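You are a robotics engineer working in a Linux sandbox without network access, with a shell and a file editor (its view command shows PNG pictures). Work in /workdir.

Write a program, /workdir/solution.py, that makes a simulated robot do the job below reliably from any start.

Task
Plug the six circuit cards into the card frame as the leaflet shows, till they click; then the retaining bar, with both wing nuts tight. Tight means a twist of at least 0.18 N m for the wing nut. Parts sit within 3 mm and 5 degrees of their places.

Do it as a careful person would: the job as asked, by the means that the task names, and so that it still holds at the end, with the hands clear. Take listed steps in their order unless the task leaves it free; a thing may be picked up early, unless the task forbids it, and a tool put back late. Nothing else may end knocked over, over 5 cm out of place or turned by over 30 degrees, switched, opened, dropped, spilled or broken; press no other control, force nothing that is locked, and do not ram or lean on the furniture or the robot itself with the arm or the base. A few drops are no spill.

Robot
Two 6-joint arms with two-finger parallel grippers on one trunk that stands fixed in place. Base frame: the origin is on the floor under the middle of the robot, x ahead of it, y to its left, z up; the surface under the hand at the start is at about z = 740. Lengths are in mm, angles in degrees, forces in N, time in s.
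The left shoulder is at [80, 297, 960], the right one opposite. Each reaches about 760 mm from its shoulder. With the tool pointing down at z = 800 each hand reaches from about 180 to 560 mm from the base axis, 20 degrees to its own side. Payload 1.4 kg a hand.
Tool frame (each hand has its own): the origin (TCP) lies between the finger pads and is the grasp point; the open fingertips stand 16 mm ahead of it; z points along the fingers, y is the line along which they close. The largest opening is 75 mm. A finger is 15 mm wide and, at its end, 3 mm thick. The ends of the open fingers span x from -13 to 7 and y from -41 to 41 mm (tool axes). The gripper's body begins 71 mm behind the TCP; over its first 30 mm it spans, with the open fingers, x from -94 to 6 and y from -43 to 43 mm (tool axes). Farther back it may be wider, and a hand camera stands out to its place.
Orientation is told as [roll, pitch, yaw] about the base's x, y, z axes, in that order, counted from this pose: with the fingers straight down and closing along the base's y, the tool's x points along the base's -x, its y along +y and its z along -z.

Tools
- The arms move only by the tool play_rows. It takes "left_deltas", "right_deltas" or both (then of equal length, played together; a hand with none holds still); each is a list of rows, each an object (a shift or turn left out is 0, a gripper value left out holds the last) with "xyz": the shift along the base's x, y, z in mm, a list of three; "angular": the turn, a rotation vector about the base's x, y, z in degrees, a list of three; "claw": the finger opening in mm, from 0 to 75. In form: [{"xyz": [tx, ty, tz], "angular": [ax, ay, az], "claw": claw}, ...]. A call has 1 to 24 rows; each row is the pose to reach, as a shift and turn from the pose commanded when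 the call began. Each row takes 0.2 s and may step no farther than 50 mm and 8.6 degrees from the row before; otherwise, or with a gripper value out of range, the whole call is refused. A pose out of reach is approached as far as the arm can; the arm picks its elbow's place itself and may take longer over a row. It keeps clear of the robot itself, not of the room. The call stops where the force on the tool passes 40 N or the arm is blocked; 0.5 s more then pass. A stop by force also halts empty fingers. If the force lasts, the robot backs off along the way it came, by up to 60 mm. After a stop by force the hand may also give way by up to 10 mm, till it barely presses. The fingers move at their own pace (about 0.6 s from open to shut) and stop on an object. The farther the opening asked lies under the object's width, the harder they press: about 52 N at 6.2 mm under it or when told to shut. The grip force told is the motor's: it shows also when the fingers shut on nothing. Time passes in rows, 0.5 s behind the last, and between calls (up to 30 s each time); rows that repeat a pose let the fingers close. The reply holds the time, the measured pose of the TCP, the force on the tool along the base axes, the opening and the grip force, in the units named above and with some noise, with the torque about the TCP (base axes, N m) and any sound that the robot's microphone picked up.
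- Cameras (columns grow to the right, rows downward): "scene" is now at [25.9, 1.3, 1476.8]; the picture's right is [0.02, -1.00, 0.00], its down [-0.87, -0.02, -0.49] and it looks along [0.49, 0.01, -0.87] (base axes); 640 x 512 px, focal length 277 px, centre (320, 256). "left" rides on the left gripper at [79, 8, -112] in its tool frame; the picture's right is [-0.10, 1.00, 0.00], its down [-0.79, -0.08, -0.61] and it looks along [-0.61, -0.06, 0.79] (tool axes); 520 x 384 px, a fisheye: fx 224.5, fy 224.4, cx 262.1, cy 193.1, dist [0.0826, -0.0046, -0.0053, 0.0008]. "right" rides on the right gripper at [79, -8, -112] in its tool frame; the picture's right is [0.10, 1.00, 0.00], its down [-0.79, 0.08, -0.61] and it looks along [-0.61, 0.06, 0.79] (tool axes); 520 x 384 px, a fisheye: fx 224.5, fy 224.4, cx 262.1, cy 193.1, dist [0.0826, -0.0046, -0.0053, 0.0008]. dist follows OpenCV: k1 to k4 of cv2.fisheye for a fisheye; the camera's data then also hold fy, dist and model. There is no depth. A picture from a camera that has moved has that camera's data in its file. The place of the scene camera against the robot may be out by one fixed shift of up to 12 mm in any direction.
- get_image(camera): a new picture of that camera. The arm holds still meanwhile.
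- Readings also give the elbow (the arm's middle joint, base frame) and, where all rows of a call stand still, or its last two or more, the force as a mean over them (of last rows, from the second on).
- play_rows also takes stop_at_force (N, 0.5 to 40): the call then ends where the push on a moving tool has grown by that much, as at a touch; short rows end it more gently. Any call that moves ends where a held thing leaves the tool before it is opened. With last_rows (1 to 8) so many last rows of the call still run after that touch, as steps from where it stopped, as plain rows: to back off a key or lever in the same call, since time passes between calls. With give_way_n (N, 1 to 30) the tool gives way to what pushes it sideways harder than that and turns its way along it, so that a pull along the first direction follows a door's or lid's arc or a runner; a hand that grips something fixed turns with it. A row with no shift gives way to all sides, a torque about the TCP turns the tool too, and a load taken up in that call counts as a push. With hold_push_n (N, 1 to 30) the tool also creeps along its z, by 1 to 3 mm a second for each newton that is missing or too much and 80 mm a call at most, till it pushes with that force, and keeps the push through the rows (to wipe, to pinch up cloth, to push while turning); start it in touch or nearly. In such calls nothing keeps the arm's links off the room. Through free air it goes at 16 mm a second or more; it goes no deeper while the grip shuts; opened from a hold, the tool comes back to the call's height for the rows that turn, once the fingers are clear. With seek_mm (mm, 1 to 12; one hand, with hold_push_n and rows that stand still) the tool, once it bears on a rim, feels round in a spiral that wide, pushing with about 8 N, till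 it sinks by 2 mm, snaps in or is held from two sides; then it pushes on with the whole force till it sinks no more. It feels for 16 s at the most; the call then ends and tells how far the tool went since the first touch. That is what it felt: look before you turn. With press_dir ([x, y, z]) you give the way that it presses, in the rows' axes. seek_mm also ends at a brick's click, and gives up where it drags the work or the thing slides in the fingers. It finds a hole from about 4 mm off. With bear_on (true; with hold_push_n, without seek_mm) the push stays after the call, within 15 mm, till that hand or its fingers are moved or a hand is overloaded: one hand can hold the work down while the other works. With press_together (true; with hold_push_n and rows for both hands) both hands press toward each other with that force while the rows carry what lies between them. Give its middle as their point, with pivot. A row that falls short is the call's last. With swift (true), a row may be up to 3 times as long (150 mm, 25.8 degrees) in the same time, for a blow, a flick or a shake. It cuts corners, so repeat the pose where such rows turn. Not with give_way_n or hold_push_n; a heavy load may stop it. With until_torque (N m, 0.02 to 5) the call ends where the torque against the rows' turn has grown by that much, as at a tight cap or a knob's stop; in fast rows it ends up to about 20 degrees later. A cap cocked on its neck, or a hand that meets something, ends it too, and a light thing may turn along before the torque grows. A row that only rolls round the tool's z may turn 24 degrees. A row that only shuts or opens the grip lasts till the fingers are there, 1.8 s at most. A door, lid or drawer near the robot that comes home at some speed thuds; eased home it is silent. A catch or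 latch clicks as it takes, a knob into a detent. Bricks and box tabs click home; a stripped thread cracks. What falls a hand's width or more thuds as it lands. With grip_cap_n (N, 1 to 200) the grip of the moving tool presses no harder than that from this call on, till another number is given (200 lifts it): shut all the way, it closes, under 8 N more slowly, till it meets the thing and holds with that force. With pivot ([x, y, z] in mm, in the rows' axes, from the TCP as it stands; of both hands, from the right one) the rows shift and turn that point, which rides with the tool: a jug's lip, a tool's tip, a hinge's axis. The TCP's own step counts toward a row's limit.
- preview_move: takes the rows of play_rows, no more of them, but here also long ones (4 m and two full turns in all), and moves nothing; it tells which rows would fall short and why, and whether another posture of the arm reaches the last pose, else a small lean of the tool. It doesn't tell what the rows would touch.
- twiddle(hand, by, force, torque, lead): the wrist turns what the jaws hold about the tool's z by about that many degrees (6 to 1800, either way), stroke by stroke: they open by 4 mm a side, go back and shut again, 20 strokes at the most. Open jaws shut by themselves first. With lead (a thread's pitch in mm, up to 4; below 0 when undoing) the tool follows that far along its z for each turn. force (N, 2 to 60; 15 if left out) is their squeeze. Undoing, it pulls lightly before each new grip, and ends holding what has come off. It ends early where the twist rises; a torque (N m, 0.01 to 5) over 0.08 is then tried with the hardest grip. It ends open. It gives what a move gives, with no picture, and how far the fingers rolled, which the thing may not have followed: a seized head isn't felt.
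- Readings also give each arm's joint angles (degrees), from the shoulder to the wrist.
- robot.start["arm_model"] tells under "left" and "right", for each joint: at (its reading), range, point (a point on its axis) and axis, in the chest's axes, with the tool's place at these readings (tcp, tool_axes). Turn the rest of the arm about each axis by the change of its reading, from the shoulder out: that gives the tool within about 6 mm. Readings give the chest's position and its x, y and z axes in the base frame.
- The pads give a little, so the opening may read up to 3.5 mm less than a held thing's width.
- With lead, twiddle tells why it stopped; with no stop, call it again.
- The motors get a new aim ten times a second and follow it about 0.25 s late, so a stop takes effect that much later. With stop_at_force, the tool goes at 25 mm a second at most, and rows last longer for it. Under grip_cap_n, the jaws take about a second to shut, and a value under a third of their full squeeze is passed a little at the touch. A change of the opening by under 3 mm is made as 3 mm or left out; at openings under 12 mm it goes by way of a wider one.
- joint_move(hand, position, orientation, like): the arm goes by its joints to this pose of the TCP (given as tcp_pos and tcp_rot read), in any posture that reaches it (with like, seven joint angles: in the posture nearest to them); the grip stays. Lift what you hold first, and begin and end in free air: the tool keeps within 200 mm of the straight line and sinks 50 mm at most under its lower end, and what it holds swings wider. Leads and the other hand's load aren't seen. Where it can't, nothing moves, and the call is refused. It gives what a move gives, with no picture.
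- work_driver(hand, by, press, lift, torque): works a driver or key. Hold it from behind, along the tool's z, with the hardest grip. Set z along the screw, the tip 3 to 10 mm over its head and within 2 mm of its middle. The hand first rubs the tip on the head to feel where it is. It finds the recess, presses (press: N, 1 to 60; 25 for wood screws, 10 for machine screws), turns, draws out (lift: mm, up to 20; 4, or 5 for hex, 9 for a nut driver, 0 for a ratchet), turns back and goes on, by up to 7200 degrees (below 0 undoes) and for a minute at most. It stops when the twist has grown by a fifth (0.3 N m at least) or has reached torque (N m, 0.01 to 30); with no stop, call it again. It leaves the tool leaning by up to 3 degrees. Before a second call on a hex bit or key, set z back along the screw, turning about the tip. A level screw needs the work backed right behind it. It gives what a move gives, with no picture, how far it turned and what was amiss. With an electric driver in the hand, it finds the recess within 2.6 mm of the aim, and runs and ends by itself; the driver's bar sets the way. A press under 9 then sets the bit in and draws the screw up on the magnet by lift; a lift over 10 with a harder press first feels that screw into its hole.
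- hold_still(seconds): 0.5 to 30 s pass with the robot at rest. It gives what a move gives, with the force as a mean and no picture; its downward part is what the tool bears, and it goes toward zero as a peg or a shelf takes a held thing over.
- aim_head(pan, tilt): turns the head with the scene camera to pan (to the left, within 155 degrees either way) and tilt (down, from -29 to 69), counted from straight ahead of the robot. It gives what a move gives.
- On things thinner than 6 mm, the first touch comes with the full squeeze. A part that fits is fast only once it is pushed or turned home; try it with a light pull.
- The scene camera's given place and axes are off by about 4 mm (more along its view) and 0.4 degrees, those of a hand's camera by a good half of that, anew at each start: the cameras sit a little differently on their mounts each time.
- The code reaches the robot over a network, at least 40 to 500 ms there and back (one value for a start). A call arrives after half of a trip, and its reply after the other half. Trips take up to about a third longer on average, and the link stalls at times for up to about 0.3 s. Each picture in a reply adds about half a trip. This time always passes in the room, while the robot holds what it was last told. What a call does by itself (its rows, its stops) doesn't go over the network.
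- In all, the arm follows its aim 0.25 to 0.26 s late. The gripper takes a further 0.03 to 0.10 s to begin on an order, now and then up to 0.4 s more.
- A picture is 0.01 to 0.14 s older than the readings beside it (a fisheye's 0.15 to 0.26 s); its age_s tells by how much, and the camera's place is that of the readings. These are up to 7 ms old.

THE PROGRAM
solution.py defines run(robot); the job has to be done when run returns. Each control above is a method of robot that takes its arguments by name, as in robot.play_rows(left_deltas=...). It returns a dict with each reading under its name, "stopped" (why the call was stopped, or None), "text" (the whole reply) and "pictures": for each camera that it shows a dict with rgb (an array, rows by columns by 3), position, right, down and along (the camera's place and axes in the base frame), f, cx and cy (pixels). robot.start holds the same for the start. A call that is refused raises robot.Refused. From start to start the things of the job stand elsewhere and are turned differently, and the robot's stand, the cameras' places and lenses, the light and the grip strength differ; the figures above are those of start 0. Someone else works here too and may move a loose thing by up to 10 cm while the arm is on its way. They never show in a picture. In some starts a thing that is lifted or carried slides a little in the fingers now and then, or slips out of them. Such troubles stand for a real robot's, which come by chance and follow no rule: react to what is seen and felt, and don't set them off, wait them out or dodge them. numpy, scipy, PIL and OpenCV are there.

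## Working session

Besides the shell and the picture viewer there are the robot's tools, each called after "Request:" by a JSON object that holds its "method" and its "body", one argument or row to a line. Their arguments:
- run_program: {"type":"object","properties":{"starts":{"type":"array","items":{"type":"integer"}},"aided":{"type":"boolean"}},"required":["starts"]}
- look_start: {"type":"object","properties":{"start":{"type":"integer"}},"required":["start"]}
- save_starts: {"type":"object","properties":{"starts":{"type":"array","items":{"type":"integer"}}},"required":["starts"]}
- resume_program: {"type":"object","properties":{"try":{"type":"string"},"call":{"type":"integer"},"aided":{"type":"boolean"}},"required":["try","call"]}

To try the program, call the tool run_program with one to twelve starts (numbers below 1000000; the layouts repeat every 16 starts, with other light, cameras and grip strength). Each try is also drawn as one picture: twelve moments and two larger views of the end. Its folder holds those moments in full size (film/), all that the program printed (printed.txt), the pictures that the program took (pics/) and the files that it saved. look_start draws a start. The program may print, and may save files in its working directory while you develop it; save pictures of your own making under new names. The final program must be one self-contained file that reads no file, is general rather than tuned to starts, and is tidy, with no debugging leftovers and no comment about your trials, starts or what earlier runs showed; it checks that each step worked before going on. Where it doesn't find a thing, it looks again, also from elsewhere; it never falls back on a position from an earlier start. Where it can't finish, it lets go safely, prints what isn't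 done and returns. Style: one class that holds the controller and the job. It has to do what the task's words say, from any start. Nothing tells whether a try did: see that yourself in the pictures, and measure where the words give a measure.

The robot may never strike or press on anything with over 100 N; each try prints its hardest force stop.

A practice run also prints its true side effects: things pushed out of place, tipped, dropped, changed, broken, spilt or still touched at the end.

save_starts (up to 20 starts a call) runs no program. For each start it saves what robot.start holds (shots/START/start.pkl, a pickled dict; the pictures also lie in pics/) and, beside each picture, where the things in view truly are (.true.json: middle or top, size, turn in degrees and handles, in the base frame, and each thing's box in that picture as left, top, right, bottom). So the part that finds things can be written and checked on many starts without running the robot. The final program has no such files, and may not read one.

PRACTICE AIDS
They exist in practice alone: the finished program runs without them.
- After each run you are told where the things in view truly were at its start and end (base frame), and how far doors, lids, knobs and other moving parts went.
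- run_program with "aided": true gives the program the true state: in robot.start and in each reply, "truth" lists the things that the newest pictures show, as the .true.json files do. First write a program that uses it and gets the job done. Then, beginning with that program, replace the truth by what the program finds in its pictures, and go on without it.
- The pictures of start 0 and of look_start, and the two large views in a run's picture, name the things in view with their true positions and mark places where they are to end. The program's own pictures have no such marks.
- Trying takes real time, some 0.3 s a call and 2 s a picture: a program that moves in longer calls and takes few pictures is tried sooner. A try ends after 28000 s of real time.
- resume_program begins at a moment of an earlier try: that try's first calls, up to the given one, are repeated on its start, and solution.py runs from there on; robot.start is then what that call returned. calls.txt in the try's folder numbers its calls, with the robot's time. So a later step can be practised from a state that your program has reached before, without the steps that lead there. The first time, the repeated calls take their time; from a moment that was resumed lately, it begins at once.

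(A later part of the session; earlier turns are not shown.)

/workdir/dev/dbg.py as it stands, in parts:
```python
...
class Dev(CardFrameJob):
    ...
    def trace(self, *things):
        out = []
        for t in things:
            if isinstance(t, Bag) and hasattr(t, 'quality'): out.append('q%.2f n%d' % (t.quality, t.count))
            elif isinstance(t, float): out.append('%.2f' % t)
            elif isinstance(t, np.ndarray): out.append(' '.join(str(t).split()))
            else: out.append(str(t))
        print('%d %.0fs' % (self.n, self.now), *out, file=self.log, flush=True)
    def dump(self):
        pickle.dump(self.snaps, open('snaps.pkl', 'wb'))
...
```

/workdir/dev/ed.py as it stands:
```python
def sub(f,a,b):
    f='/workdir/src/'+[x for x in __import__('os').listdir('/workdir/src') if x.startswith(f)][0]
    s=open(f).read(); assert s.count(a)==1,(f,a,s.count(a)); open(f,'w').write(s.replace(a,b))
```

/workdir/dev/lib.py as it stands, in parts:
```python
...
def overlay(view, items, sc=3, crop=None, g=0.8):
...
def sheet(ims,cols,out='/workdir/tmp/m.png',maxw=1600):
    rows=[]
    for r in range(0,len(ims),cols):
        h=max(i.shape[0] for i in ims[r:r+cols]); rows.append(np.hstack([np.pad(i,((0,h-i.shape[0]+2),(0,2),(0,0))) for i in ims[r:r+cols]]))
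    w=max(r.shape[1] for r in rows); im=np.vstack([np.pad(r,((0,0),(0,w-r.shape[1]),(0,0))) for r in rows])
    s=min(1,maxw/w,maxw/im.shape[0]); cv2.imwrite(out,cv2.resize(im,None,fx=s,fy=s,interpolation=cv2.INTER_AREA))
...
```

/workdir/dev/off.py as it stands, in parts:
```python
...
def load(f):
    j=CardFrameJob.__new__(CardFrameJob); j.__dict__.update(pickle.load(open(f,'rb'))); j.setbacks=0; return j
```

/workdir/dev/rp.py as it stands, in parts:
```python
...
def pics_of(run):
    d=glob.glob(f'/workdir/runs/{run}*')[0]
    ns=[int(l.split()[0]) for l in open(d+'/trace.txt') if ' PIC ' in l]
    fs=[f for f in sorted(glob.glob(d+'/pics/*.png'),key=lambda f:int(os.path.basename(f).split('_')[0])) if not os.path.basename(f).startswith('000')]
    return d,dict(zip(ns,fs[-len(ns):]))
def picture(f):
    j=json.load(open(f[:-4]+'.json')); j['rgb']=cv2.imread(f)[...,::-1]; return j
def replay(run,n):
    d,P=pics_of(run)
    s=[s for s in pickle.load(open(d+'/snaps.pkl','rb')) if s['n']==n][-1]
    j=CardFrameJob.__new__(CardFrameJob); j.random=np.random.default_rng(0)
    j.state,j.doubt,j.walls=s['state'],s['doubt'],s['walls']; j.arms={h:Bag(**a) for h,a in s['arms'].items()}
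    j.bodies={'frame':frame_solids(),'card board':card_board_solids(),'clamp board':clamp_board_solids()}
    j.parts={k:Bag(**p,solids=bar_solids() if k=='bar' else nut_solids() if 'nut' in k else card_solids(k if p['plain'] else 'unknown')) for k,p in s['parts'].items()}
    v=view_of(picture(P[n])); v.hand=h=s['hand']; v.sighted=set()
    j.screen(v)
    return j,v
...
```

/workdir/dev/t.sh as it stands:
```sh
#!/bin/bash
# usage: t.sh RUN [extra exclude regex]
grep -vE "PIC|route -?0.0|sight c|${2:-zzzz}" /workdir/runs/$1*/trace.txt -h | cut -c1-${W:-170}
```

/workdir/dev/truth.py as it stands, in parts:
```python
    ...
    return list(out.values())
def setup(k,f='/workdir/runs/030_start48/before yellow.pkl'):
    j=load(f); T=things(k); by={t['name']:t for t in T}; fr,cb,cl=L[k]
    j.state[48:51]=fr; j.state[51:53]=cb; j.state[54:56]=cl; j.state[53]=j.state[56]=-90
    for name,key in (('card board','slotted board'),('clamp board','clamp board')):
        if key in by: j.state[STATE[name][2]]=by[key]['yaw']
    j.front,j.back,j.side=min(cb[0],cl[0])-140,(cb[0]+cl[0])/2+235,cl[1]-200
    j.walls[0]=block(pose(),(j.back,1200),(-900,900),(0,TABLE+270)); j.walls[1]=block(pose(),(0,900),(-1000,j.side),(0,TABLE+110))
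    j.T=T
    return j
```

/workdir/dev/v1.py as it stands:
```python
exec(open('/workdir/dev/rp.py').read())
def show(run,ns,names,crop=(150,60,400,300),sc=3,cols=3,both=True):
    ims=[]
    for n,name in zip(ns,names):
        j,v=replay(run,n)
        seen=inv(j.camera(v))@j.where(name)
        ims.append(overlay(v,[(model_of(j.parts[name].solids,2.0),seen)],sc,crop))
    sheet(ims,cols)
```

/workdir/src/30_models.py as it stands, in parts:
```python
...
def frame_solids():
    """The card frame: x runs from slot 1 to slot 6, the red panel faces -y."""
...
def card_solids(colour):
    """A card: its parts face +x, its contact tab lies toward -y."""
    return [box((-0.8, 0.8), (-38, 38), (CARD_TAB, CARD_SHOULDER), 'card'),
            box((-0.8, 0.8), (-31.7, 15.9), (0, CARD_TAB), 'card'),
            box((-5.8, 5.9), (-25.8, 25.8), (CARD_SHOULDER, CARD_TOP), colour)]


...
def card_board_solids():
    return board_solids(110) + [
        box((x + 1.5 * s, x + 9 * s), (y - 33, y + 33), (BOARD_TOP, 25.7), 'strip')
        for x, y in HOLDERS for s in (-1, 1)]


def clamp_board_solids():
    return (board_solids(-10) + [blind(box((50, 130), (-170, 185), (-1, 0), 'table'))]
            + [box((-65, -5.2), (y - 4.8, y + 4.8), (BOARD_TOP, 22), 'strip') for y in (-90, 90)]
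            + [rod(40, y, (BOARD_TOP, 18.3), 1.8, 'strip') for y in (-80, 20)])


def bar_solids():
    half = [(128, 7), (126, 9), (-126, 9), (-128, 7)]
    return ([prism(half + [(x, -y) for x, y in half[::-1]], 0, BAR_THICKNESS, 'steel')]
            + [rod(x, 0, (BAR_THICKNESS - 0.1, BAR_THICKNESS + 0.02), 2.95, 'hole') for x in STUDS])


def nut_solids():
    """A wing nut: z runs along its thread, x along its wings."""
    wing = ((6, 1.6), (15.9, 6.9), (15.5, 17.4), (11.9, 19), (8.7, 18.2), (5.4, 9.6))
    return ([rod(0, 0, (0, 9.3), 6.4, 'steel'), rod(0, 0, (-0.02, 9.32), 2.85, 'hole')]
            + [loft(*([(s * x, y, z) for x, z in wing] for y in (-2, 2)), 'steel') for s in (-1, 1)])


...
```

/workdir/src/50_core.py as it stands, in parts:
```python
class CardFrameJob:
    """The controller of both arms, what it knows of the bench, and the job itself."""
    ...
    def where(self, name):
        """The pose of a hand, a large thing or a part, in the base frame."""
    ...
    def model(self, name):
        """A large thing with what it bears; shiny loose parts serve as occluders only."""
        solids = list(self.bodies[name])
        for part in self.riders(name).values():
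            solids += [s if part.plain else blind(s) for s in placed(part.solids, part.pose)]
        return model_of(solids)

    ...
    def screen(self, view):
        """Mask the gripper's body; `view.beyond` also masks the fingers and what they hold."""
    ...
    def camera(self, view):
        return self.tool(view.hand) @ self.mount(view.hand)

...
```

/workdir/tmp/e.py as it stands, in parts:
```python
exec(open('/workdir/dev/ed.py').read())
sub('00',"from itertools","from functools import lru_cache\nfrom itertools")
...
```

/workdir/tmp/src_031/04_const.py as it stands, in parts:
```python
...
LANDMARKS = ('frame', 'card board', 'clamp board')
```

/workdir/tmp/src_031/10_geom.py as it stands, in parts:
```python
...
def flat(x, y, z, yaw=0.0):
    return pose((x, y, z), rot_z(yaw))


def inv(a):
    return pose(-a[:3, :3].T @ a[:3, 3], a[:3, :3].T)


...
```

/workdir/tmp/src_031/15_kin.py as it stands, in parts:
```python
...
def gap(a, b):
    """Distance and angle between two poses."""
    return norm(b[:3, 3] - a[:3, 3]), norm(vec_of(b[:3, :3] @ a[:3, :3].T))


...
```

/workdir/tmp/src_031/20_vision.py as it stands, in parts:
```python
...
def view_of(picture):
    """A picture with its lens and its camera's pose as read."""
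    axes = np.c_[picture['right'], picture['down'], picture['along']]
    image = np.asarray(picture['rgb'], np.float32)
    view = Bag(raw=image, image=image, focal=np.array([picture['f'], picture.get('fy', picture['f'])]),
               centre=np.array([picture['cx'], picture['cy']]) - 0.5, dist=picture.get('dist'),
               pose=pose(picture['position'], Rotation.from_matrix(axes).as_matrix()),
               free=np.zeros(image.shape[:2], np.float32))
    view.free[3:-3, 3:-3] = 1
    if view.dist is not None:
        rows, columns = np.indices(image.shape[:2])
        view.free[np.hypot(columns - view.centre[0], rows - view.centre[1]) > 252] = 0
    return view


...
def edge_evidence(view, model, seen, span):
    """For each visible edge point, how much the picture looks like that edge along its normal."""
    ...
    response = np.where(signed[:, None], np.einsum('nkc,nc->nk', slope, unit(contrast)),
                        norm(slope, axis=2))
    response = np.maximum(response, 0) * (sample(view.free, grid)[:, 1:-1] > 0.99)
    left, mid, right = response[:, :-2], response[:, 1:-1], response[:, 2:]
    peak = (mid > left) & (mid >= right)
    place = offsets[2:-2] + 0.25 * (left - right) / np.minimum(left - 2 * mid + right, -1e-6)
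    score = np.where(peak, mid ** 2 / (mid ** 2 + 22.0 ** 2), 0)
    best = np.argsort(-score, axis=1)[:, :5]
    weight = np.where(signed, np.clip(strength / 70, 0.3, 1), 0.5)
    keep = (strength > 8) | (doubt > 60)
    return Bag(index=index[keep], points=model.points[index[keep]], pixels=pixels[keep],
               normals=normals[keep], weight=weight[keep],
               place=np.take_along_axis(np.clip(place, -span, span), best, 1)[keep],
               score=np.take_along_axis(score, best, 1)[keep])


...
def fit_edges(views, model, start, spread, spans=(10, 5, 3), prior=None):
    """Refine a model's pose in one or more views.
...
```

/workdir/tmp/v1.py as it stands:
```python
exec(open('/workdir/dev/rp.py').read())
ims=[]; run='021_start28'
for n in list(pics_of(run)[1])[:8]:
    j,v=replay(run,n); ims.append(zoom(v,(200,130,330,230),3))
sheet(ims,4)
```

```bash
cd /workdir && grep -E "^(43[6-9]|44[0-9]|45[0-9]|46[0-9]) " runs/033_start78/trace.txt | grep -vE "sight c|PIC|352.0" | cut -c1-170; grep -E "^(5[6-9]|6[0-2]) " runs/033_start78/trace.txt | grep -vE "sight cl|PIC|352.0" | cut -c1-170
```

```text
436 1075s sight frame q0.62 n410 [ 0.36 -0.02 0.28 -0.03 -0.06 -0.14] 0.77
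436 1075s TRUTH wing nut (501.0, -302.0, 782.0, 46.0, 0)
436 1075s refit second wing nut q0.74 n162 [ 0.14 -1.81 0.26 -0.18 0.56 0.32]
436 1075s in hand [-1.69 0.32 0.52 0.37 -0.18 -0.53]
436 1075s route 0.00 1 17
438 1081s sight frame q0.66 n656 [-1.21 0.23 1.35 -0.11 0.7 -0.01] 10.02
438 1081s TRUTH wing nut (584.0, -142.0, 883.0, 111.0, 2)
438 1081s refit second wing nut q0.70 n160 [ 0.07 0.02 -0.05 -0.02 0.04 0.02]
439 1085s miss [[1.93 0.45 5.21]] [-0.19 0.04 0.99 -0.47 -0.59 0.07]
440 1088s miss [[1.06 0.89 3.6 ]] [-0.19 0.55 -0.37 0.47 -0.39 0.07]
441 1091s miss [[ 0.07 -0.65 1.12]] [-0.01 0.45 -0.65 0.45 -0.25 -0.03]
442 1091s sight frame q0.70 n607 [-1.3 -0.42 0.07 -0.18 0.58 0.07] 5.43
442 1091s TRUTH wing nut (587.0, -144.0, 880.0, 111.0, 1)
442 1091s refit second wing nut q0.68 n159 [0.1 0.03 0.01 0. 0.05 0.02]
442 1091s miss [[ 0.38 -0.64 2.16]] [-0.01 0.45 -0.65 0.45 -0.25 -0.03]
444 1095s sight frame q0.67 n597 [-0.36 0.27 0.19 -0.08 0.32 -0.16] 3.07
444 1095s refit second wing nut q0.70 n157 [ 0.03 0. -0.02 -0.01 0.07 0.02]
444 1095s miss [[ 1.29 0.05 -0.16]] [ 0. 0.08 -0.29 0.55 -0.07 0.14]
445 1099s miss [[-0.53 -0.22 0.54]] [-0.06 -0.17 0.49 -0.51 -0.21 -0.08]
446 1099s sight frame q0.67 n620 [-0.49 -0.54 0.74 -0.17 0.33 0.1 ] 3.18
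446 1099s refit second wing nut q0.71 n156 [-0.03 -0.08 0.01 -0.02 0.07 0.01]
446 1099s miss [[-0.41 -0.13 0.38]] [-0.06 -0.17 0.49 -0.51 -0.21 -0.08]
447 1103s lowered [ 0.58 -0.74 8.35 -0.34 0.09 -0.09] [1.1, 0.1, 3.1]
448 1106s route 0.00 0 2
450 1108s sight frame q0.68 n637 [-0.18 -0.54 0.66 -0.27 0.44 0.02] 5.46
450 1108s TRUTH wing nut (586.0, -143.0, 891.0, 111.0, 0)
450 1108s refit second wing nut q0.70 n156 [-0.07 0. -0.04 0.02 -0.01 0. ]
451 1112s miss [[-0.48 -0.42 1.42]] [-0. 0.35 -0.35 0.09 -0.05 0.13]
452 1112s sight frame q0.69 n618 [-1.08 0.22 0.13 -0.04 0.31 0.15] 1.75
452 1112s TRUTH wing nut (586.0, -144.0, 880.0, 111.0, 0)
452 1112s refit second wing nut q0.70 n158 [-0. -0.01 -0.03 -0. 0.07 0.03]
452 1112s miss [[ 0. -1.06 1.84]] [-0. 0.35 -0.35 0.09 -0.05 0.13]
453 1116s miss [[1.43 0.41 2.86]] [-0.05 -0.2 0.96 -0.47 -0.15 0.03]
454 1119s miss [[-1.03 -0.11 -1.97]] [ 0.02 0.04 -0.46 0.2 0.16 0.11]
456 1122s sight frame q0.68 n625 [-0.42 -0.23 0.82 0. 0.29 0.08] 2.54
456 1122s refit second wing nut q0.69 n157 [ 0.07 0. -0. 0. 0.05 0.01]
456 1122s miss [[-0.73 -0.55 -0.17]] [ 0.09 -0.06 0.2 -0.35 0.11 -0.02]
457 1126s lowered [ 0.39 -0.45 8.39 -0.68 -0.1 -0.21] [-1.1, 0.1, 2.6]
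458 1128s route 0.00 0 2
460 1130s sight frame q0.68 n643 [-0.32 -0.18 0.41 -0.28 0.29 0.03] 3.09
460 1130s TRUTH wing nut (586.0, -143.0, 888.0, 111.0, 1)
460 1130s refit second wing nut q0.70 n156 [-0.1 -0.04 -0.03 -0.01 0. 0.02]
461 1134s miss [[ 0.62 -0.51 0.04]] [ 0.06 0.15 -0.32 0.36 0. 0.09]
462 1134s sight frame q0.69 n609 [-0.82 -0.25 0.5 -0.07 0.28 0. ] 1.44
462 1134s TRUTH wing nut (587.0, -143.0, 878.0, 111.0, 0)
462 1134s refit second wing nut q0.71 n158 [ 0.01 -0.04 -0.02 -0.02 0.05 0.02]
462 1134s miss [[ 1.03 -0.39 -0.04]] [ 0.06 0.15 -0.32 0.36 0. 0.09]
463 1138s miss [[-0.04 0.44 -0.8 ]] [-0.02 0.14 -0.47 0.42 0.05 -0.06]
464 1138s sight frame q0.68 n622 [ 0.12 0.21 0.44 0.02 0.15 -0.03] 1.17
464 1138s refit second wing nut q0.69 n157 [ 0.03 -0.01 -0.02 0. 0.02 0.02]
464 1138s miss [[-0.34 0.4 -1.01]] [-0.02 0.14 -0.47 0.42 0.05 -0.06]
465 1142s lowered [ 0.13 -0.69 7.81 -0.62 -0.02 -0.08] [3.2, 1.1, 3.9]
466 1144s route 0.00 0 1
468 1146s sight frame q0.69 n628 [-0.42 -0.95 0.48 -0.22 0.32 0.06] 2.54
468 1146s TRUTH wing nut (586.0, -142.0, 894.0, 111.0, 1)
468 1146s refit second wing nut q0.71 n157 [-0.06 0.02 -0.03 -0.02 0.02 0.02]
469 1150s miss [[ 0.64 0.03 -0.43]] [-0.04 -0.17 0.22 0.01 -0.16 0.02]
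56 138s route 0.00 1 42
58 149s route -0.35 0 36
61 159s sight card board q0.30 n1200 [19.88 -2.6 -6.15 -4.21 1.2 -1.36] 13.10
61 159s sight frame q0.08 n92 [12.59 35.3 -3.51 3.06 -2.26 1.81] 8.33
61 159s refit red q0.25 n187 [-0.35 5.54 0.14 0.06 1.5 0.22]
61 159s LOST LookupError('the red is not where it was')
61 159s route 0.00 0 7
```

```bash
cd /workdir && W=150 dev/t.sh 033_start69 "sight|refit|miss |lowered| at |width|in hand|pushed|snap|route|TRUTH.*card| end |drawn| card " | cut -c1-150 | grep -v "^ " | head -90;  W=150 dev/t.sh 033_start71 "sight|refit|miss |lowered| at |width|in hand|pushed|snap|route|TRUTH.*card| end |drawn| card " | cut -c1-150 | grep -v "^ " | head -90
```

```text
4 10s overview frame 0.79 [295. 76.5] -33.00
4 10s overview clamp board 0.59 [ 340. -155.] -93.00
7 19s TRUTH wing nut (269.0, -230.0, 756.0, 70.0, 90)
7 19s facing 5.618093
7 19s stud -118.00 namespace(cost=np.float64(100.64080145346409), hand='right', lean=0, first=np.int64(160), sweep=180)
38 76s SAVE before yellow 38 wall 62 cpu 4
38 76s grip yellow 0.00 ('left', 0, 0) None
58 117s SAVE before blue 58 wall 98 cpu 6
58 117s grip blue 6.25 ('left', 0, 0) None
78 160s SAVE before red 78 wall 141 cpu 8
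78 160s grip red 0.00 ('left', 0, 0) None
83 171s LOST LookupError('the red is not where it was')
85 178s grip red 0.00 ('left', 0, 0) None
105 221s SAVE before white 105 wall 198 cpu 10
105 221s grip white 6.65 ('left', 0, 0) None
126 266s SAVE before green 126 wall 243 cpu 12
126 266s grip green 0.50 ('left', 0, 5) None
148 313s SAVE before black 148 wall 293 cpu 14
148 313s grip black 7.45 ('left', 0, 10) None
173 366s SAVE before bar 173 wall 338 cpu 16
173 366s grip bar 0.00 right 180.00 0
185 394s TRUTH retaining bar (348.0, -127.0, 792.0, -4.0, 1)
187 400s TRUTH retaining bar (331.0, 49.0, 885.0, -32.0, 1)
189 403s TRUTH retaining bar (331.0, 50.0, 872.0, -33.0, 1)
191 407s TRUTH retaining bar (330.0, 49.0, 861.0, -33.0, 1)
191 407s holes [[-117.93 -0.3 -9.46] [ 118.07 -0.71 -9.12]]
193 410s TRUTH retaining bar (330.0, 49.0, 853.0, -33.0, 1)
195 414s SAVE before first wing nut 195 wall 380 cpu 18
197 419s places [(0.6, array([ 256., -232.])), (0.43, array([ 172., -161.])), (0.23, array([ 246., -151.])), (0.21, array([ 253., -132.]))]
199 424s places [(0.22, array([ 243., -148.])), (0.22, array([ 240., -132.])), (0.2, array([ 418., -173.])), (0.15, array([ 242., -104.]))]
201 429s places [(0.3, array([591., -93.])), (0.25, array([641., -73.])), (0.24, array([ 416., -166.])), (0.24, array([625., -85.]))]
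204 437s places [(0.45, array([ 257., -233.])), (0.24, array([ 251., -188.])), (0.11, array([ 211., -242.])), (0.05, array([ 211., -270.]))]
206 442s places [(0.54, array([ 255., -231.])), (0.29, array([ 252., -190.])), (0.11, array([ 213., -244.])), (0.09, array([ 298., -248.]))]
206 442s study first wing nut 0.5616288 q0.79 n295 92.09 [ 72.07 -83.1 17.88]
209 450s places [(0.08, array([ 218., -156.])), (0.07, array([ 218., -179.])), (0.07, array([ 203., -197.])), (0.06, array([ 202., -134.]))]
211 457s places [(0.43, array([ 172., -166.])), (0.16, array([ 127., -151.])), (0.14, array([ 145., -199.])), (0.14, array([ 147., -131.]))]
211 457s study second wing nut 0.19032277 q0.40 n310 74.29 [ 3.89 -166.69 5.54]
214 466s places [(0.2, array([ 423., -171.])), (0.1, array([ 408., -130.])), (0.08, array([ 446., -205.]))]
216 470s places [(0.25, array([ 425., -168.])), (0.17, array([ 389., -170.])), (0.12, array([ 414., -126.])), (0.06, array([ 466., -157.]))]
216 470s study second wing nut 0.15355025 q0.32 n257 67.51 [-2.92 90.85 4.95]
219 478s places [(0.19, array([ 247., -151.])), (0.17, array([ 250., -189.])), (0.14, array([ 276., -156.])), (0.07, array([ 212., -157.]))]
221 483s places [(0.27, array([ 245., -153.])), (0.26, array([ 241., -133.])), (0.09, array([ 254., -196.])), (0.06, array([ 288., -145.]))]
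221 483s study second wing nut 0.1449744 q0.36 n299 75.09 [ 3.5 -90.29 6.58]
226 499s places [(0.13, array([311., -69.])), (0.12, array([361., 227.])), (0.12, array([343., 227.])), (0.12, array([236., 227.]))]
228 505s places [(0.24, array([582.,  98.])), (0.18, array([245., -61.])), (0.16, array([447., 228.])), (0.15, array([582., -28.]))]
232 520s places [(0.57, array([615., -81.])), (0.36, array([634., -72.])), (0.36, array([623.,  49.])), (0.35, array([630.,  75.]))]
234 526s places [(0.22, array([251., -92.])), (0.17, array([ 343., -199.])), (0.17, array([ 256., -117.])), (0.15, array([ 414., -168.]))]
237 532s places [(0.17, array([ 257., -108.])), (0.15, array([ 283., -102.])), (0.07, array([206., -68.]))]
239 538s places [(0.26, array([ 241., -131.])), (0.22, array([ 244., -105.])), (0.07, array([302., -78.]))]
239 538s study second wing nut 0.09634723 q0.39 n289 108.65 [-49.28 -84.71 19.65]
243 548s places [(0.26, array([ 526., -112.])), (0.23, array([528., -69.])), (0.19, array([483., -91.])), (0.1, array([ 483., -159.]))]
245 554s places [(0.16, array([ 528., -115.])), (0.12, array([ 482., -133.])), (0.12, array([ 571., -149.])), (0.06, array([ 491., -157.]))]
245 554s study second wing nut 0.20126686 q0.54 n298 71.07 [-76.62 189.99 5.84]
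248 562s places [(0.16, array([248., -84.])), (0.13, array([280., -23.])), (0.07, array([200., -67.]))]
250 567s places [(0.13, array([ 242., -107.])), (0.12, array([252., -86.])), (0.07, array([276., -23.])), (0.07, array([286., -75.]))]
250 567s study second wing nut 0.10037583 q0.28 n335 90.46 [-84.09 -79.12 6.83]
253 575s places [(0.13, array([ 350., -198.])), (0.08, array([ 387., -225.])), (0.07, array([ 388., -206.])), (0.06, array([ 346., -244.]))]
255 580s places [(0.15, array([ 352., -170.])), (0.13, array([ 346., -200.])), (0.05, array([ 385., -239.]))]
255 580s study second wing nut 0.08669053 q0.26 n309 72.96 [42.78 11.06 5.73]
258 592s places [(0.18, array([166., 395.])), (0.18, array([166., 411.])), (0.12, array([165., 340.])), (0.12, array([167., 245.]))]
260 598s places [(0.24, array([614., 255.])), (0.2, array([575., 194.])), (0.18, array([607., 162.])), (0.15, array([606., 135.]))]
260 598s plan namespace(cost=np.float64(4.829195287869022), hand='left', lean=0, first=np.int64(20), sweep=180)
260 598s MOVE right False 2.97 [ 281.94 -181.99 751.31] 12.09 [ 3. 47. 109. 57. 77. 20.]
269 620s TRUTH wing nut (271.0, -230.0, 779.0, 71.0, 89)
272 630s TRUTH wing nut (187.0, -162.0, 749.0, 33.0, 75)
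272 630s TRUTH wing nut (294.0, -176.0, 778.0, 179.0, 10)
274 634s TRUTH wing nut (297.0, -176.0, 763.0, 179.0, 10)
281 649s TRUTH wing nut (187.0, -162.0, 749.0, 33.0, 75)
281 649s TRUTH wing nut (297.0, -178.0, 759.0, 179.0, 0)
281 649s places [(0.56, array([ 286., -181.])), (0.34, array([ 243., -143.]))]
283 655s places [(0.46, array([ 283., -176.])), (0.34, array([ 241., -148.]))]
283 655s study first wing nut 0.49021113 q0.75 n327 1.06 [ 20.77 -50.01 11.04]
283 655s plan namespace(cost=np.float64(4.899640794892353), hand='left', lean=0, first=np.int64(20), sweep=180)
283 655s MOVE right True 0.81 [0. 0. 0.] 175.00 [ 33. 19. 136. 23. 86. -55.]
291 669s TRUTH wing nut (297.0, -178.0, 785.0, 179.0, 0)
293 675s TRUTH wing nut (187.0, -162.0, 749.0, 33.0, 75)
293 675s TRUTH wing nut (224.0, 102.0, 891.0, 110.0, 1)
296 682s TRUTH wing nut (230.0, 113.0, 880.0, 111.0, 0)
298 686s TRUTH wing nut (187.0, -162.0, 749.0, 33.0, 75)
298 686s TRUTH wing nut (231.0, 114.0, 870.0, 111.0, 0)
298 686s holes [[-0.31 0.85 -6.43]]
306 709s nut q0.65 n160 [-117.85 0.61 122.36] 121.70 -70.07
308 712s nut q0.55 n160 [-117.86 0.34 122.19] 121.70 -69.84
309 715s GRIP True 30.80 -0.45 0.00 [-1.3 0.27 0.93 0. -0.4 0.05]
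311 722s twist 0.16 0.03 30.80
312 723s SAVE before second wing nut 312 wall 655 cpu 63
316 739s TRUTH wing nut (231.0, 114.0, 870.0, -68.0, 0)
316 739s places [(0.45, array([ 172., -163.])), (0.23, array([ 236., -149.])), (0.21, array([ 254., -134.])), (0.16, array([ 338., -206.]))]
318 744s TRUTH wing nut (187.0, -162.0, 749.0, 33.0, 75)
318 744s places [(0.22, array([ 243., -150.])), (0.19, array([ 423., -169.])), (0.14, array([ 242., -108.])), (0.12, array([208.,  29.]))]
4 8s overview frame 0.81 [466.5 -75. ] 96.00
4 8s overview clamp board 0.72 [ 498.5 -325. ] -90.00
7 19s TRUTH wing nut (344.0, -352.0, 756.0, 160.0, 90)
7 19s facing 5.4986978
7 19s stud -118.00 namespace(cost=np.float64(1.0409402700390658), hand='right', lean=5, first=np.int64(110), sweep=180)
7 19s stud 118.00 namespace(cost=np.float64(2.9530124846101646), hand='left', lean=5, first=np.int64(60), sweep=180)
12 31s SAVE before yellow 12 wall 27 cpu 4
12 31s grip yellow 16.99 ('left', 0, 5) (array([ 0., 30.]), np.float64(180.0))
32 68s shelved [ 0.62 0.05 -0.46 -0.08 -0.09 -0.02]
34 71s grip yellow 4.50 ('left', 180, 45) None
69 149s STOPPED stopped in row 9 (left hand): the arm was blocked; the commanded pose is now the measured one
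69 149s TEXT stopped in row 9 (left hand): the arm was blocked; the commanded pose is now the measured one
69 149s cut
73 155s SAVE before blue 73 wall 154 cpu 8
73 155s grip blue 14.00 ('left', 0, -5) (array([ 50., -90.]), np.float64(180.0))
93 192s shelved [-0.19 0.54 -1. 0.09 0.07 0.1 ]
95 195s grip blue 5.00 ('right', 0, 30) None
101 213s LOST LookupError('the blue is not where it was')
103 216s grip blue 5.00 ('right', 0, 30) None
156 315s SAVE before red 156 wall 321 cpu 15
156 315s grip red 4.21 ('left', 180, 35) None
179 363s SAVE before white 179 wall 361 cpu 17
179 363s grip white 3.11 ('left', 180, 25) None
202 410s SAVE before green 202 wall 407 cpu 18
202 410s grip green 3.52 ('left', 180, 20) None
227 460s SAVE before black 227 wall 458 cpu 20
227 460s grip black 3.20 ('left', 180, 15) None
256 517s SAVE before bar 256 wall 519 cpu 23
256 517s grip bar 1.00 right 170.00 0
269 544s TRUTH retaining bar (488.0, -286.0, 792.0, 0.0, 1)
271 550s TRUTH retaining bar (459.0, -68.0, 886.0, 97.0, 1)
276 561s TRUTH retaining bar (461.0, -70.0, 872.0, 97.0, 1)
278 564s TRUTH retaining bar (461.0, -70.0, 860.0, 97.0, 1)
278 564s holes [[-118.19 0.96 -8.69] [ 117.81 0.63 -9.08]]
280 567s TRUTH retaining bar (461.0, -70.0, 854.0, 97.0, 0)
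282 570s SAVE before first wing nut 282 wall 569 cpu 26
284 575s places [(0.58, array([ 352., -348.])), (0.3, array([ 298., -224.])), (0.28, array([ 527., -314.])), (0.16, array([ 415., -293.]))]
286 580s places [(0.42, array([ 528., -321.])), (0.2, array([ 680., -283.])), (0.16, array([ 585., -295.])), (0.15, array([ 585., -267.]))]
288 584s places [(0.45, array([ 528., -320.])), (0.38, array([ 814., -207.])), (0.37, array([ 787., -212.])), (0.2, array([ 753., -123.]))]
291 590s places [(0.46, array([ 527., -322.])), (0.2, array([ 519., -362.])), (0.11, array([ 573., -365.])), (0.06, array([ 573., -283.]))]
293 594s places [(0.56, array([ 527., -318.])), (0.11, array([ 517., -364.])), (0.07, array([ 572., -278.]))]
293 594s study first wing nut 0.48743215 q0.71 n321 87.84 [-4.68 29.46 15.94]
296 600s places [(0.11, array([ 677., -244.])), (0.1, array([ 635., -251.])), (0.06, array([ 635., -309.]))]
298 605s places [(0.12, array([ 677., -283.])), (0.12, array([ 676., -262.])), (0.1, array([ 676., -237.])), (0.08, array([ 635., -257.]))]
298 605s study second wing nut 0.08202744 q0.51 n156 71.62 [-28.43 198.24 6.27]
300 610s places [(0.49, array([ 520., -313.])), (0.25, array([ 686., -287.])), (0.18, array([ 410., -250.])), (0.17, array([ 585., -310.]))]
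302 616s regain frame q0.41 n1734
306 625s overview frame 0.64 [466.5 -73. ] 99.00
309 632s regain frame q0.42 n1719
313 641s overview frame 0.64 [466.5 -73. ] 99.00
316 649s regain frame q0.50 n1623
320 658s overview frame 0.64 [466.5 -73. ] 99.00
323 666s regain frame q0.50 n1621
327 675s overview frame 0.64 [466.5 -73. ] 99.00
327 675s SETBACK RuntimeError('the frame cannot be made out')
327 675s plan namespace(cost=np.float64(1.2051514698603767), hand='right', lean=5, first=np.int64(100), sweep=180)
327 675s MOVE right False 3.77 [ 529.46 -300.55 751.39] 12.84 [-18. 60. 74. 49. 60. 83.]
335 689s TRUTH wing nut (517.0, -325.0, 776.0, -12.0, 90)
338 696s TRUTH wing nut (522.0, -306.0, 778.0, 104.0, 15)
338 696s TRUTH wing nut (344.0, -352.0, 756.0, 160.0, 90)
340 699s TRUTH wing nut (523.0, -305.0, 763.0, 103.0, 15)
346 710s TRUTH wing nut (523.0, -306.0, 759.0, 104.0, 0)
346 710s TRUTH wing nut (344.0, -352.0, 756.0, 160.0, 90)
346 710s places [(0.4, array([ 535., -302.])), (0.09, array([ 574., -262.])), (0.05, array([ 577., -321.]))]
348 715s places [(0.34, array([ 534., -296.])), (0.13, array([ 579., -265.])), (0.08, array([ 576., -302.]))]
348 715s study first wing nut 0.32833526 q0.67 n350 0.78 [-15.27 32.05 10.41]
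348 715s plan namespace(cost=np.float64(1.307950081626505), hand='right', lean=5, first=np.int64(100), sweep=180)
348 715s MOVE right True 0.59 [0. 0. 0.] 175.00 [ 1. 61. 60. 54. 89. -13.]
353 724s LOST LookupError('the first wing nut is not where it was')
355 727s places [(0.4, array([ 531., -300.])), (0.16, array([ 584., -295.])), (0.14, array([ 584., -266.])), (0.12, array([ 577., -313.]))]
358 732s places [(0.4, array([ 536., -302.])), (0.08, array([ 577., -264.]))]
360 736s places [(0.31, array([ 530., -294.])), (0.15, array([ 573., -266.])), (0.08, array([ 577., -300.]))]
360 736s study first wing nut 0.3537886 q0.66 n355 1.10 [-15.49 32.2 10.36]
360 736s plan namespace(cost=np.float64(1.2726018904057397), hand='right', lean=5, first=np.int64(100), sweep=180)
360 736s MOVE right True 1.64 [0. 0. 0.] 165.00 [ -0. 51. 80. 35. 86. -14.]
365 746s LOST LookupError('the first wing nut is not where it was')
367 748s places [(0.39, array([ 532., -300.])), (0.16, array([ 585., -295.])), (0.13, array([ 585., -266.])), (0.13, array([ 529., -205.]))]
370 754s places [(0.39, array([ 536., -302.])), (0.11, array([ 575., -263.]))]
372 758s places [(0.35, array([ 530., -295.])), (0.15, array([ 574., -265.])), (0.06, array([ 581., -312.]))]
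372 758s study first wing nut 0.3319223 q0.65 n355 1.69 [-15.61 31.8 10.82]
372 758s plan namespace(cost=np.float64(1.5924707448614195), hand='right', lean=10, first=np.int64(100), sweep=180)
372 758s MOVE right True 0.86 [0. 0. 0.] 170.00 [ 0. 55. 71. 44. 88. -14.]
377 767s LOST LookupError('the first wing nut is not where it was')
379 770s places [(0.36, array([ 532., -300.])), (0.15, array([ 585., -295.])), (0.14, array([ 585., -266.])), (0.12, array([ 678., -269.]))]
382 776s places [(0.38, array([ 536., -302.])), (0.09, array([ 575., -262.]))]
384 780s places [(0.34, array([ 529., -294.])), (0.16, array([ 574., -265.])), (0.08, array([ 581., -309.]))]
384 780s study first wing nut 0.32865825 q0.66 n350 1.30 [-15.43 32.13 10.55]
384 780s plan namespace(cost=np.float64(1.9333560818316549), hand='right', lean=5, first=np.int64(90), sweep=180)
384 780s MOVE right True 0.96 [0. 0. 0.] 175.00 [ 1. 61. 60. 54. 89. -13.]
389 789s LOST LookupError('the first wing nut is not where it was')
```

```bash
cd /workdir && grep -E "^(30[0-9]|35[0-3]|36[3-5]) " runs/033_start71/trace.txt | grep -vE "PIC|352.0" | cut -c1-170; cat >> dev/v1.py <<'E'
def showl(run,ns,names,sc=1.5,cols=2,crop=(0,0,520,384)):
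    ims=[]
    for n,name in zip(ns,names):
        j,v=replay(run,n)
        ims.append(overlay(v,[(j.model(name),inv(j.camera(v))@j.where(name))],sc,crop))
    sheet(ims,cols)
E
python3 -c "
exec(open('/workdir/dev/v1.py').read())
showl('033_start71',[302,316,280,353],['frame']*3+['clamp board'])"
```

```text
300 610s sight clamp board q0.73 n403 [ 0.4 -0.54 0.11 0.11 0.11 -0.03] 0.57
300 610s sight frame q0.60 n1554 [-0.33 0.8 -0.06 0.28 0.45 -0.02] 6.63
300 610s sight card board q0.56 n839 [ 0.12 -0.31 -0.37 0.11 0.06 0. ] 0.82
300 610s places [(0.49, array([ 520., -313.])), (0.25, array([ 686., -287.])), (0.18, array([ 410., -250.])), (0.17, array([ 585., -310.]))]
300 610s route 0.00 1 13
302 616s sight frame q0.41 n1733 [ 2.41 0.72 1.19 0.44 -0.4 0.2 ] 6.82
302 616s sight clamp board q0.67 n397 [-2.06 0.45 -0.95 0.09 0.15 0.15] 1.31
302 616s sight card board q0.66 n585 [-0.48 0. 2.93 -0.11 0.81 -0.07] 10.21
302 616s regain frame q0.41 n1734
302 616s route 0.00 0 26
306 625s overview frame 0.64 [466.5 -73. ] 99.00
306 625s route 0.00 0 25
309 632s sight frame q0.42 n1719 [ 8.11 0.62 0.04 0.55 -0.2 -1.05] 4.21
309 632s sight clamp board q0.68 n423 [ 0.74 0.07 -0.48 0.08 -0.09 -0.04] 0.26
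309 632s sight card board q0.69 n581 [-0.22 0.05 0.59 0.03 0.62 0.03] 3.17
309 632s regain frame q0.42 n1719
309 632s route 0.00 0 26
351 721s sight clamp board q0.76 n297 [ 0.28 0.1 0.08 0.19 -0.08 0.04] 0.70
351 721s sight frame q0.59 n652 [ 0.05 0.43 -0.02 -0.09 0.12 0.02] 1.31
351 721s refit first wing nut q0.61 n160 [-0.09 0.03 0.05 -0.57 0.18 0.41]
352 724s miss [[ 0.87 0.37 -1.55]] [-0.09 0.02 -0.36 0.67 -0.1 0.06]
353 724s sight clamp board q0.76 n247 [-0.31 -0.27 -0.5 0.15 -0.01 0.02] 0.99
353 724s sight frame q0.57 n505 [ 0.6 -0.42 -0.04 -0.17 -0.23 -0.17] 0.90
353 724s refit first wing nut q0.41 n160 [ 0.04 -0.06 -0.02 -0.82 -0.15 -1.63]
353 724s LOST LookupError('the first wing nut is not where it was')
353 724s route 0.00 0 7
363 742s sight clamp board q0.76 n289 [-0.49 0.06 0.25 0.12 -0.2 -0.04] 0.59
363 742s sight frame q0.56 n601 [-0.04 0.3 0.25 -0.06 -0.07 -0.06] 0.64
363 742s refit first wing nut q0.57 n162 [ 0.01 -0.09 0.08 -0.55 -0.32 0.26]
364 746s miss [[-0.31 -0.28 -0.14]] [ 0.11 -0.11 0.21 -0.26 0.23 0.11]
365 746s sight clamp board q0.79 n272 [ 0.06 -0.05 -0.34 0.04 -0.16 -0.08] 0.60
365 746s sight frame q0.55 n486 [ 0.56 -0.89 0.26 -0.27 -0.32 -0.32] 1.12
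365 746s refit first wing nut q0.39 n162 [ 0.09 -0.06 0.01 -0.15 -0.1 -1.06]
365 746s LOST LookupError('the first wing nut is not where it was')
365 746s route 0.00 0 8
```

View /workdir/tmp/m.png

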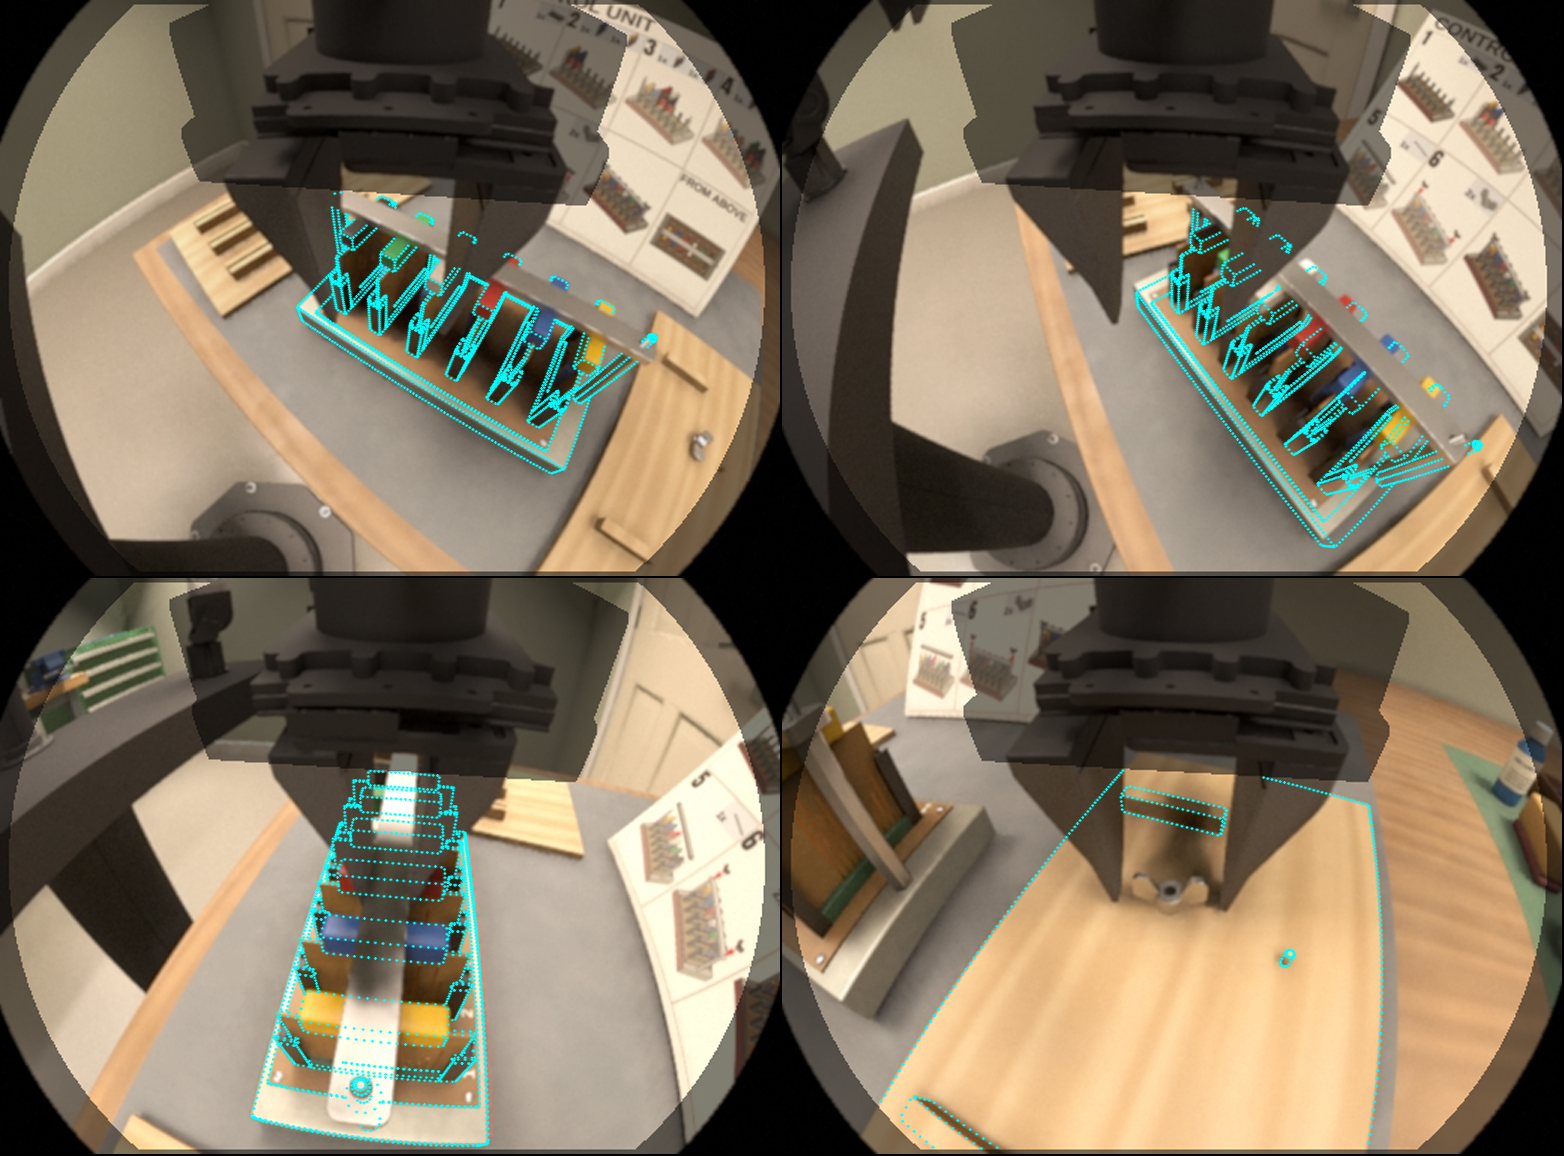

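```bash
cd /workdir && cat > dev/q1.py <<'E'
exec(open('/workdir/dev/rp.py').read())
import functools
@functools.lru_cache(None)
def _run(run):
    d,P=pics_of(run); return P,{s['n']:s for s in pickle.load(open(d+'/snaps.pkl','rb'))}
def rep(run,n):
    P,S=_run(run); s=copy.deepcopy(S[n])
    j=CardFrameJob.__new__(CardFrameJob); j.random=np.random.default_rng(0)
    j.state,j.doubt,j.walls=s['state'],s['doubt'],s['walls']; j.arms={h:Bag(**a) for h,a in s['arms'].items()}
    j.bodies=BODIES
    j.parts={k:Bag(**p,solids=bar_solids() if k=='bar' else nut_solids() if 'nut' in k else card_solids(k if p['plain'] else 'unknown')) for k,p in s['parts'].items()}
    v=view_of(picture(P[n])); v.hand=s['hand']; v.sighted=set(); j.screen(v)
    return j,v
BODIES={'frame':frame_solids(),'card board':card_board_solids(),'clamp board':clamp_board_solids()}
def looks(run): return sorted(_run(run)[1])
def lines(run): return [l.split() for l in open(glob.glob(f'/workdir/runs/{run}*')[0]+'/trace.txt')]
RUNS=['033_start75','033_start78','033_start69','033_start71','030_start48','030_start50']
E
cat > dev/q2.py <<'E'
exec(open('/workdir/dev/q1.py').read())
def stats(v,model,seen):
    e=edge_evidence(v,model,seen,5)
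    if e is None: return 0,0,0
    def sup(c):
        t=(e.score*np.exp(-0.5*((e.place-c)/0.7)**2)).sum(1); return (e.weight*t/(t+0.15)).sum()/e.weight.sum()
    return sup(0),np.mean([sup(c) for c in (-4,-3,-2,2,3,4)]),len(e.weight)
rng=np.random.default_rng(0); out=[]
for run in RUNS[int(sys.argv[1])::2]:
    L=looks(run)
    for n in L[::max(1,len(L)//16)]:
        j,v=rep(run,n)
        for name in LANDMARKS:
            seen=inv(j.camera(v))@j.where(name)
            if norm(seen[:3,3])>520: continue
            m=j.model(name)
            a=rng.uniform(0,6.3); r=rng.uniform(10,40)
            for kind,st in (('right',seen),('wrong',seen@flat(r*np.cos(a),r*np.sin(a),0,rng.normal(0,4)))):
                row=[]
                for tf in (0,1):
                    w=Bag(**vars(v.beyond))
                    if tf: w.image=(110*np.log(w.raw+35)).astype(np.float32)
                    f=fit_edges([(w,np.eye(4))],m,st,[2.5]*3+[.8]*3,(8,4,3))
                    row+=[f.quality,*stats(w,m,f.pose)[:2],f.count,gap(f.pose,seen)[0]]
                out.append((run,n,name,kind,*row))
pickle.dump(out,open(f'/workdir/tmp/q{sys.argv[1]}.pkl','wb'))
E
export OMP_NUM_THREADS=1; time (python3 dev/q2.py 0 & python3 dev/q2.py 1; wait)
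python3 - <<'E'
import pickle,numpy as np
np.set_printoptions(precision=2,suppress=True,linewidth=200)
o=pickle.load(open('/workdir/tmp/q0.pkl','rb'))+pickle.load(open('/workdir/tmp/q1.pkl','rb'))
for name in ('frame','card board','clamp board'):
  for tf in (0,1):
    for kind in ('right','wrong'):
        a=np.array([r[4+5*tf:9+5*tf] for r in o if r[2]==name and r[3]==kind]); a=a[(a[:,3]>120)&((a[:,4]>6) if kind=='wrong' else True)]
        p=(0,3,10,50) if kind=='right' else (50,90,97,100)
        print(name,tf,kind,len(a),'q',np.percentile(a[:,0],p),'diff',np.percentile(a[:,1]-a[:,2],p),'ratio',np.percentile(a[:,2]/(a[:,1]+1e-3),[100-x for x in p]), 'd %.2f'%np.median(a[:,4]))
E
```

```text
frame 0 right 79 q [0.43 0.55 0.58 0.67] diff [0.31 0.34 0.37 0.47] ratio [0.49 0.43 0.39 0.29] d 0.55
frame 0 wrong 81 q [0.27 0.46 0.61 0.74] diff [0.08 0.25 0.39 0.51] ratio [0.69 0.36 0.31 0.25] d 25.95
frame 1 right 79 q [0.45 0.58 0.6  0.68] diff [0.3  0.35 0.38 0.45] ratio [0.51 0.46 0.4  0.3 ] d 0.63
frame 1 wrong 81 q [0.28 0.48 0.6  0.72] diff [0.08 0.25 0.38 0.5 ] ratio [0.65 0.37 0.3  0.26] d 25.47
card board 0 right 68 q [0.21 0.34 0.65 0.74] diff [0.11 0.13 0.47 0.59] ratio [0.62 0.45 0.32 0.19] d 0.25
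card board 0 wrong 60 q [0.27 0.47 0.55 0.65] diff [0.12 0.3  0.41 0.49] ratio [0.56 0.27 0.24 0.22] d 30.87
card board 1 right 68 q [0.26 0.32 0.61 0.71] diff [0.12 0.14 0.45 0.58] ratio [0.64 0.46 0.29 0.18] d 0.28
card board 1 wrong 61 q [0.25 0.5  0.59 0.59] diff [0.12 0.32 0.43 0.46] ratio [0.52 0.23 0.19 0.18] d 30.60
clamp board 0 right 72 q [0.63 0.67 0.7  0.75] diff [0.45 0.54 0.56 0.62] ratio [0.34 0.23 0.21 0.16] d 0.57
clamp board 0 wrong 66 q [0.31 0.51 0.7  0.73] diff [0.2  0.41 0.56 0.62] ratio [0.36 0.21 0.14 0.13] d 27.24
clamp board 1 right 72 q [0.62 0.62 0.65 0.72] diff [0.45 0.51 0.54 0.61] ratio [0.33 0.2  0.18 0.14] d 0.46
clamp board 1 wrong 59 q [0.29 0.47 0.64 0.68] diff [0.23 0.42 0.51 0.59] ratio [0.27 0.13 0.1  0.09] d 28.41
real	0m28.032s
user	0m47.605s
sys	0m0.399s
```

```bash
cd /workdir && cp -r src tmp/src_033 && python3 - <<'E'
exec(open('/workdir/dev/ed.py').read())
sub('20','''    weight = np.where(signed, np.clip(strength / 70, 0.3, 1), 0.5)
    keep = (strength > 8) | (doubt > 60)
''','''    light = profile[:, 2 * span - 1:2 * span + 6].max((1, 2))
    weight = np.where(signed, np.clip(strength / 70, 0.3, 1), 0.5) * np.clip(light / view.dim, 0.2, 1) ** 2
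    keep = (strength > 8) | (doubt > 60)
''')
sub('20','''view = Bag(raw=image, image=image,''','''view = Bag(dim=1, raw=image, image=image,''')
E
sed -i 's/if tf: w.image=.*/if tf: w.dim=110/' dev/q2.py
cat > dev/q3.py <<'E'
import pickle,numpy as np
np.set_printoptions(precision=2,suppress=True,linewidth=200)
o=pickle.load(open('/workdir/tmp/q0.pkl','rb'))+pickle.load(open('/workdir/tmp/q1.pkl','rb'))
for name in ('frame','card board','clamp board'):
  for tf in (0,1):
    for kind in ('right','wrong'):
        a=np.array([r[4+5*tf:9+5*tf] for r in o if r[2]==name and r[3]==kind]); a=a[(a[:,3]>120)&((a[:,4]>6) if kind=='wrong' else True)]
        p=(0,3,10,50) if kind=='right' else (50,75,90,97,100)
        print(name,tf,kind,len(a),'q',np.percentile(a[:,0],p), 'd %.2f'%np.median(a[:,4]))
print([(r[0][-2:],r[1],r[2],round(r[4],2),round(r[9],2)) for r in o if r[3]=='right' and r[4]<0.56 and r[7]>120])
E
export OMP_NUM_THREADS=1; (python3 dev/q2.py 0 & python3 dev/q2.py 1; wait); python3 dev/q3.py
```

```text
frame 0 right 79 q [0.43 0.55 0.58 0.67] d 0.55
frame 0 wrong 81 q [0.27 0.37 0.46 0.61 0.74] d 25.95
frame 1 right 79 q [0.59 0.63 0.66 0.72] d 0.60
frame 1 wrong 82 q [0.29 0.42 0.55 0.63 0.75] d 26.02
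card board 0 right 68 q [0.21 0.34 0.65 0.74] d 0.25
card board 0 wrong 60 q [0.27 0.36 0.47 0.55 0.65] d 30.87
card board 1 right 68 q [0.27 0.38 0.68 0.75] d 0.24
card board 1 wrong 60 q [0.26 0.37 0.49 0.57 0.66] d 30.36
clamp board 0 right 72 q [0.63 0.67 0.7  0.75] d 0.57
clamp board 0 wrong 66 q [0.31 0.45 0.51 0.7  0.73] d 27.24
clamp board 1 right 72 q [0.67 0.69 0.71 0.76] d 0.57
clamp board 1 wrong 66 q [0.31 0.45 0.52 0.7  0.73] d 27.22
[('69', 66, 'frame', np.float64(0.53), np.float64(0.69)), ('48', 190, 'frame', np.float64(0.56), np.float64(0.64)), ('78', 61, 'card board', np.float64(0.34), np.float64(0.34)), ('78', 279, 'card board', np.float64(0.26), np.float64(0.37)), ('71', 263, 'frame', np.float64(0.55), np.float64(0.66)), ('71', 263, 'card board', np.float64(0.21), np.float64(0.27)), ('71', 309, 'frame', np.float64(0.43), np.float64(0.59)), ('71', 365, 'frame', np.float64(0.55), np.float64(0.63)), ('50', 244, 'frame', np.float64(0.55), np.float64(0.72))]
```

```bash
cd /workdir && python3 - <<'E'
import cv2,glob,numpy as np
for d in sorted(glob.glob('runs/017*')+glob.glob('runs/03[03]*')):
    o=[]
    for cam in ('left','right'):
        fs=sorted(glob.glob(d+f'/pics/*_{cam}.png'))[1:]
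        p=[np.percentile(cv2.imread(f).max(2),90) for f in fs[::max(1,len(fs)//12)]]
        f0=cv2.imread(sorted(glob.glob(d+f'/pics/*_{cam}.png'))[0]).astype(float) if glob.glob(d+f'/pics/*_{cam}.png') else None
        o.append((cam,np.percentile(p,(0,50,100)).round() if p else None))
    print(d,o)
E
```

```text
runs/017_start16 [('left', None), ('right', array([232., 241., 254.]))]
runs/017_start18 [('left', None), ('right', array([142., 159., 170.]))]
runs/017_start19 [('left', None), ('right', array([175., 197., 209.]))]
runs/017_start21 [('left', None), ('right', array([222., 243., 249.]))]
runs/017_start25 [('left', None), ('right', array([188., 200., 222.]))]
runs/017_start27 [('left', None), ('right', array([228., 246., 255.]))]
runs/017_start28 [('left', None), ('right', array([230., 247., 254.]))]
runs/017_start30 [('left', None), ('right', array([247., 255., 255.]))]
runs/017_start31 [('left', None), ('right', array([206., 222., 244.]))]
runs/017_start38 [('left', None), ('right', array([211., 224., 238.]))]
runs/030_start48 [('left', array([221., 244., 254.])), ('right', array([205., 221., 249.]))]
runs/030_start50 [('left', array([176., 194., 216.])), ('right', array([197., 222., 233.]))]
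runs/033_start69 [('left', array([183., 216., 246.])), ('right', array([156., 209., 227.]))]
runs/033_start71 [('left', array([201., 224., 245.])), ('right', array([198., 234., 255.]))]
runs/033_start75 [('left', array([235., 250., 254.])), ('right', array([245., 246., 251.]))]
runs/033_start78 [('left', array([173., 233., 254.])), ('right', array([204., 254., 255.]))]
```

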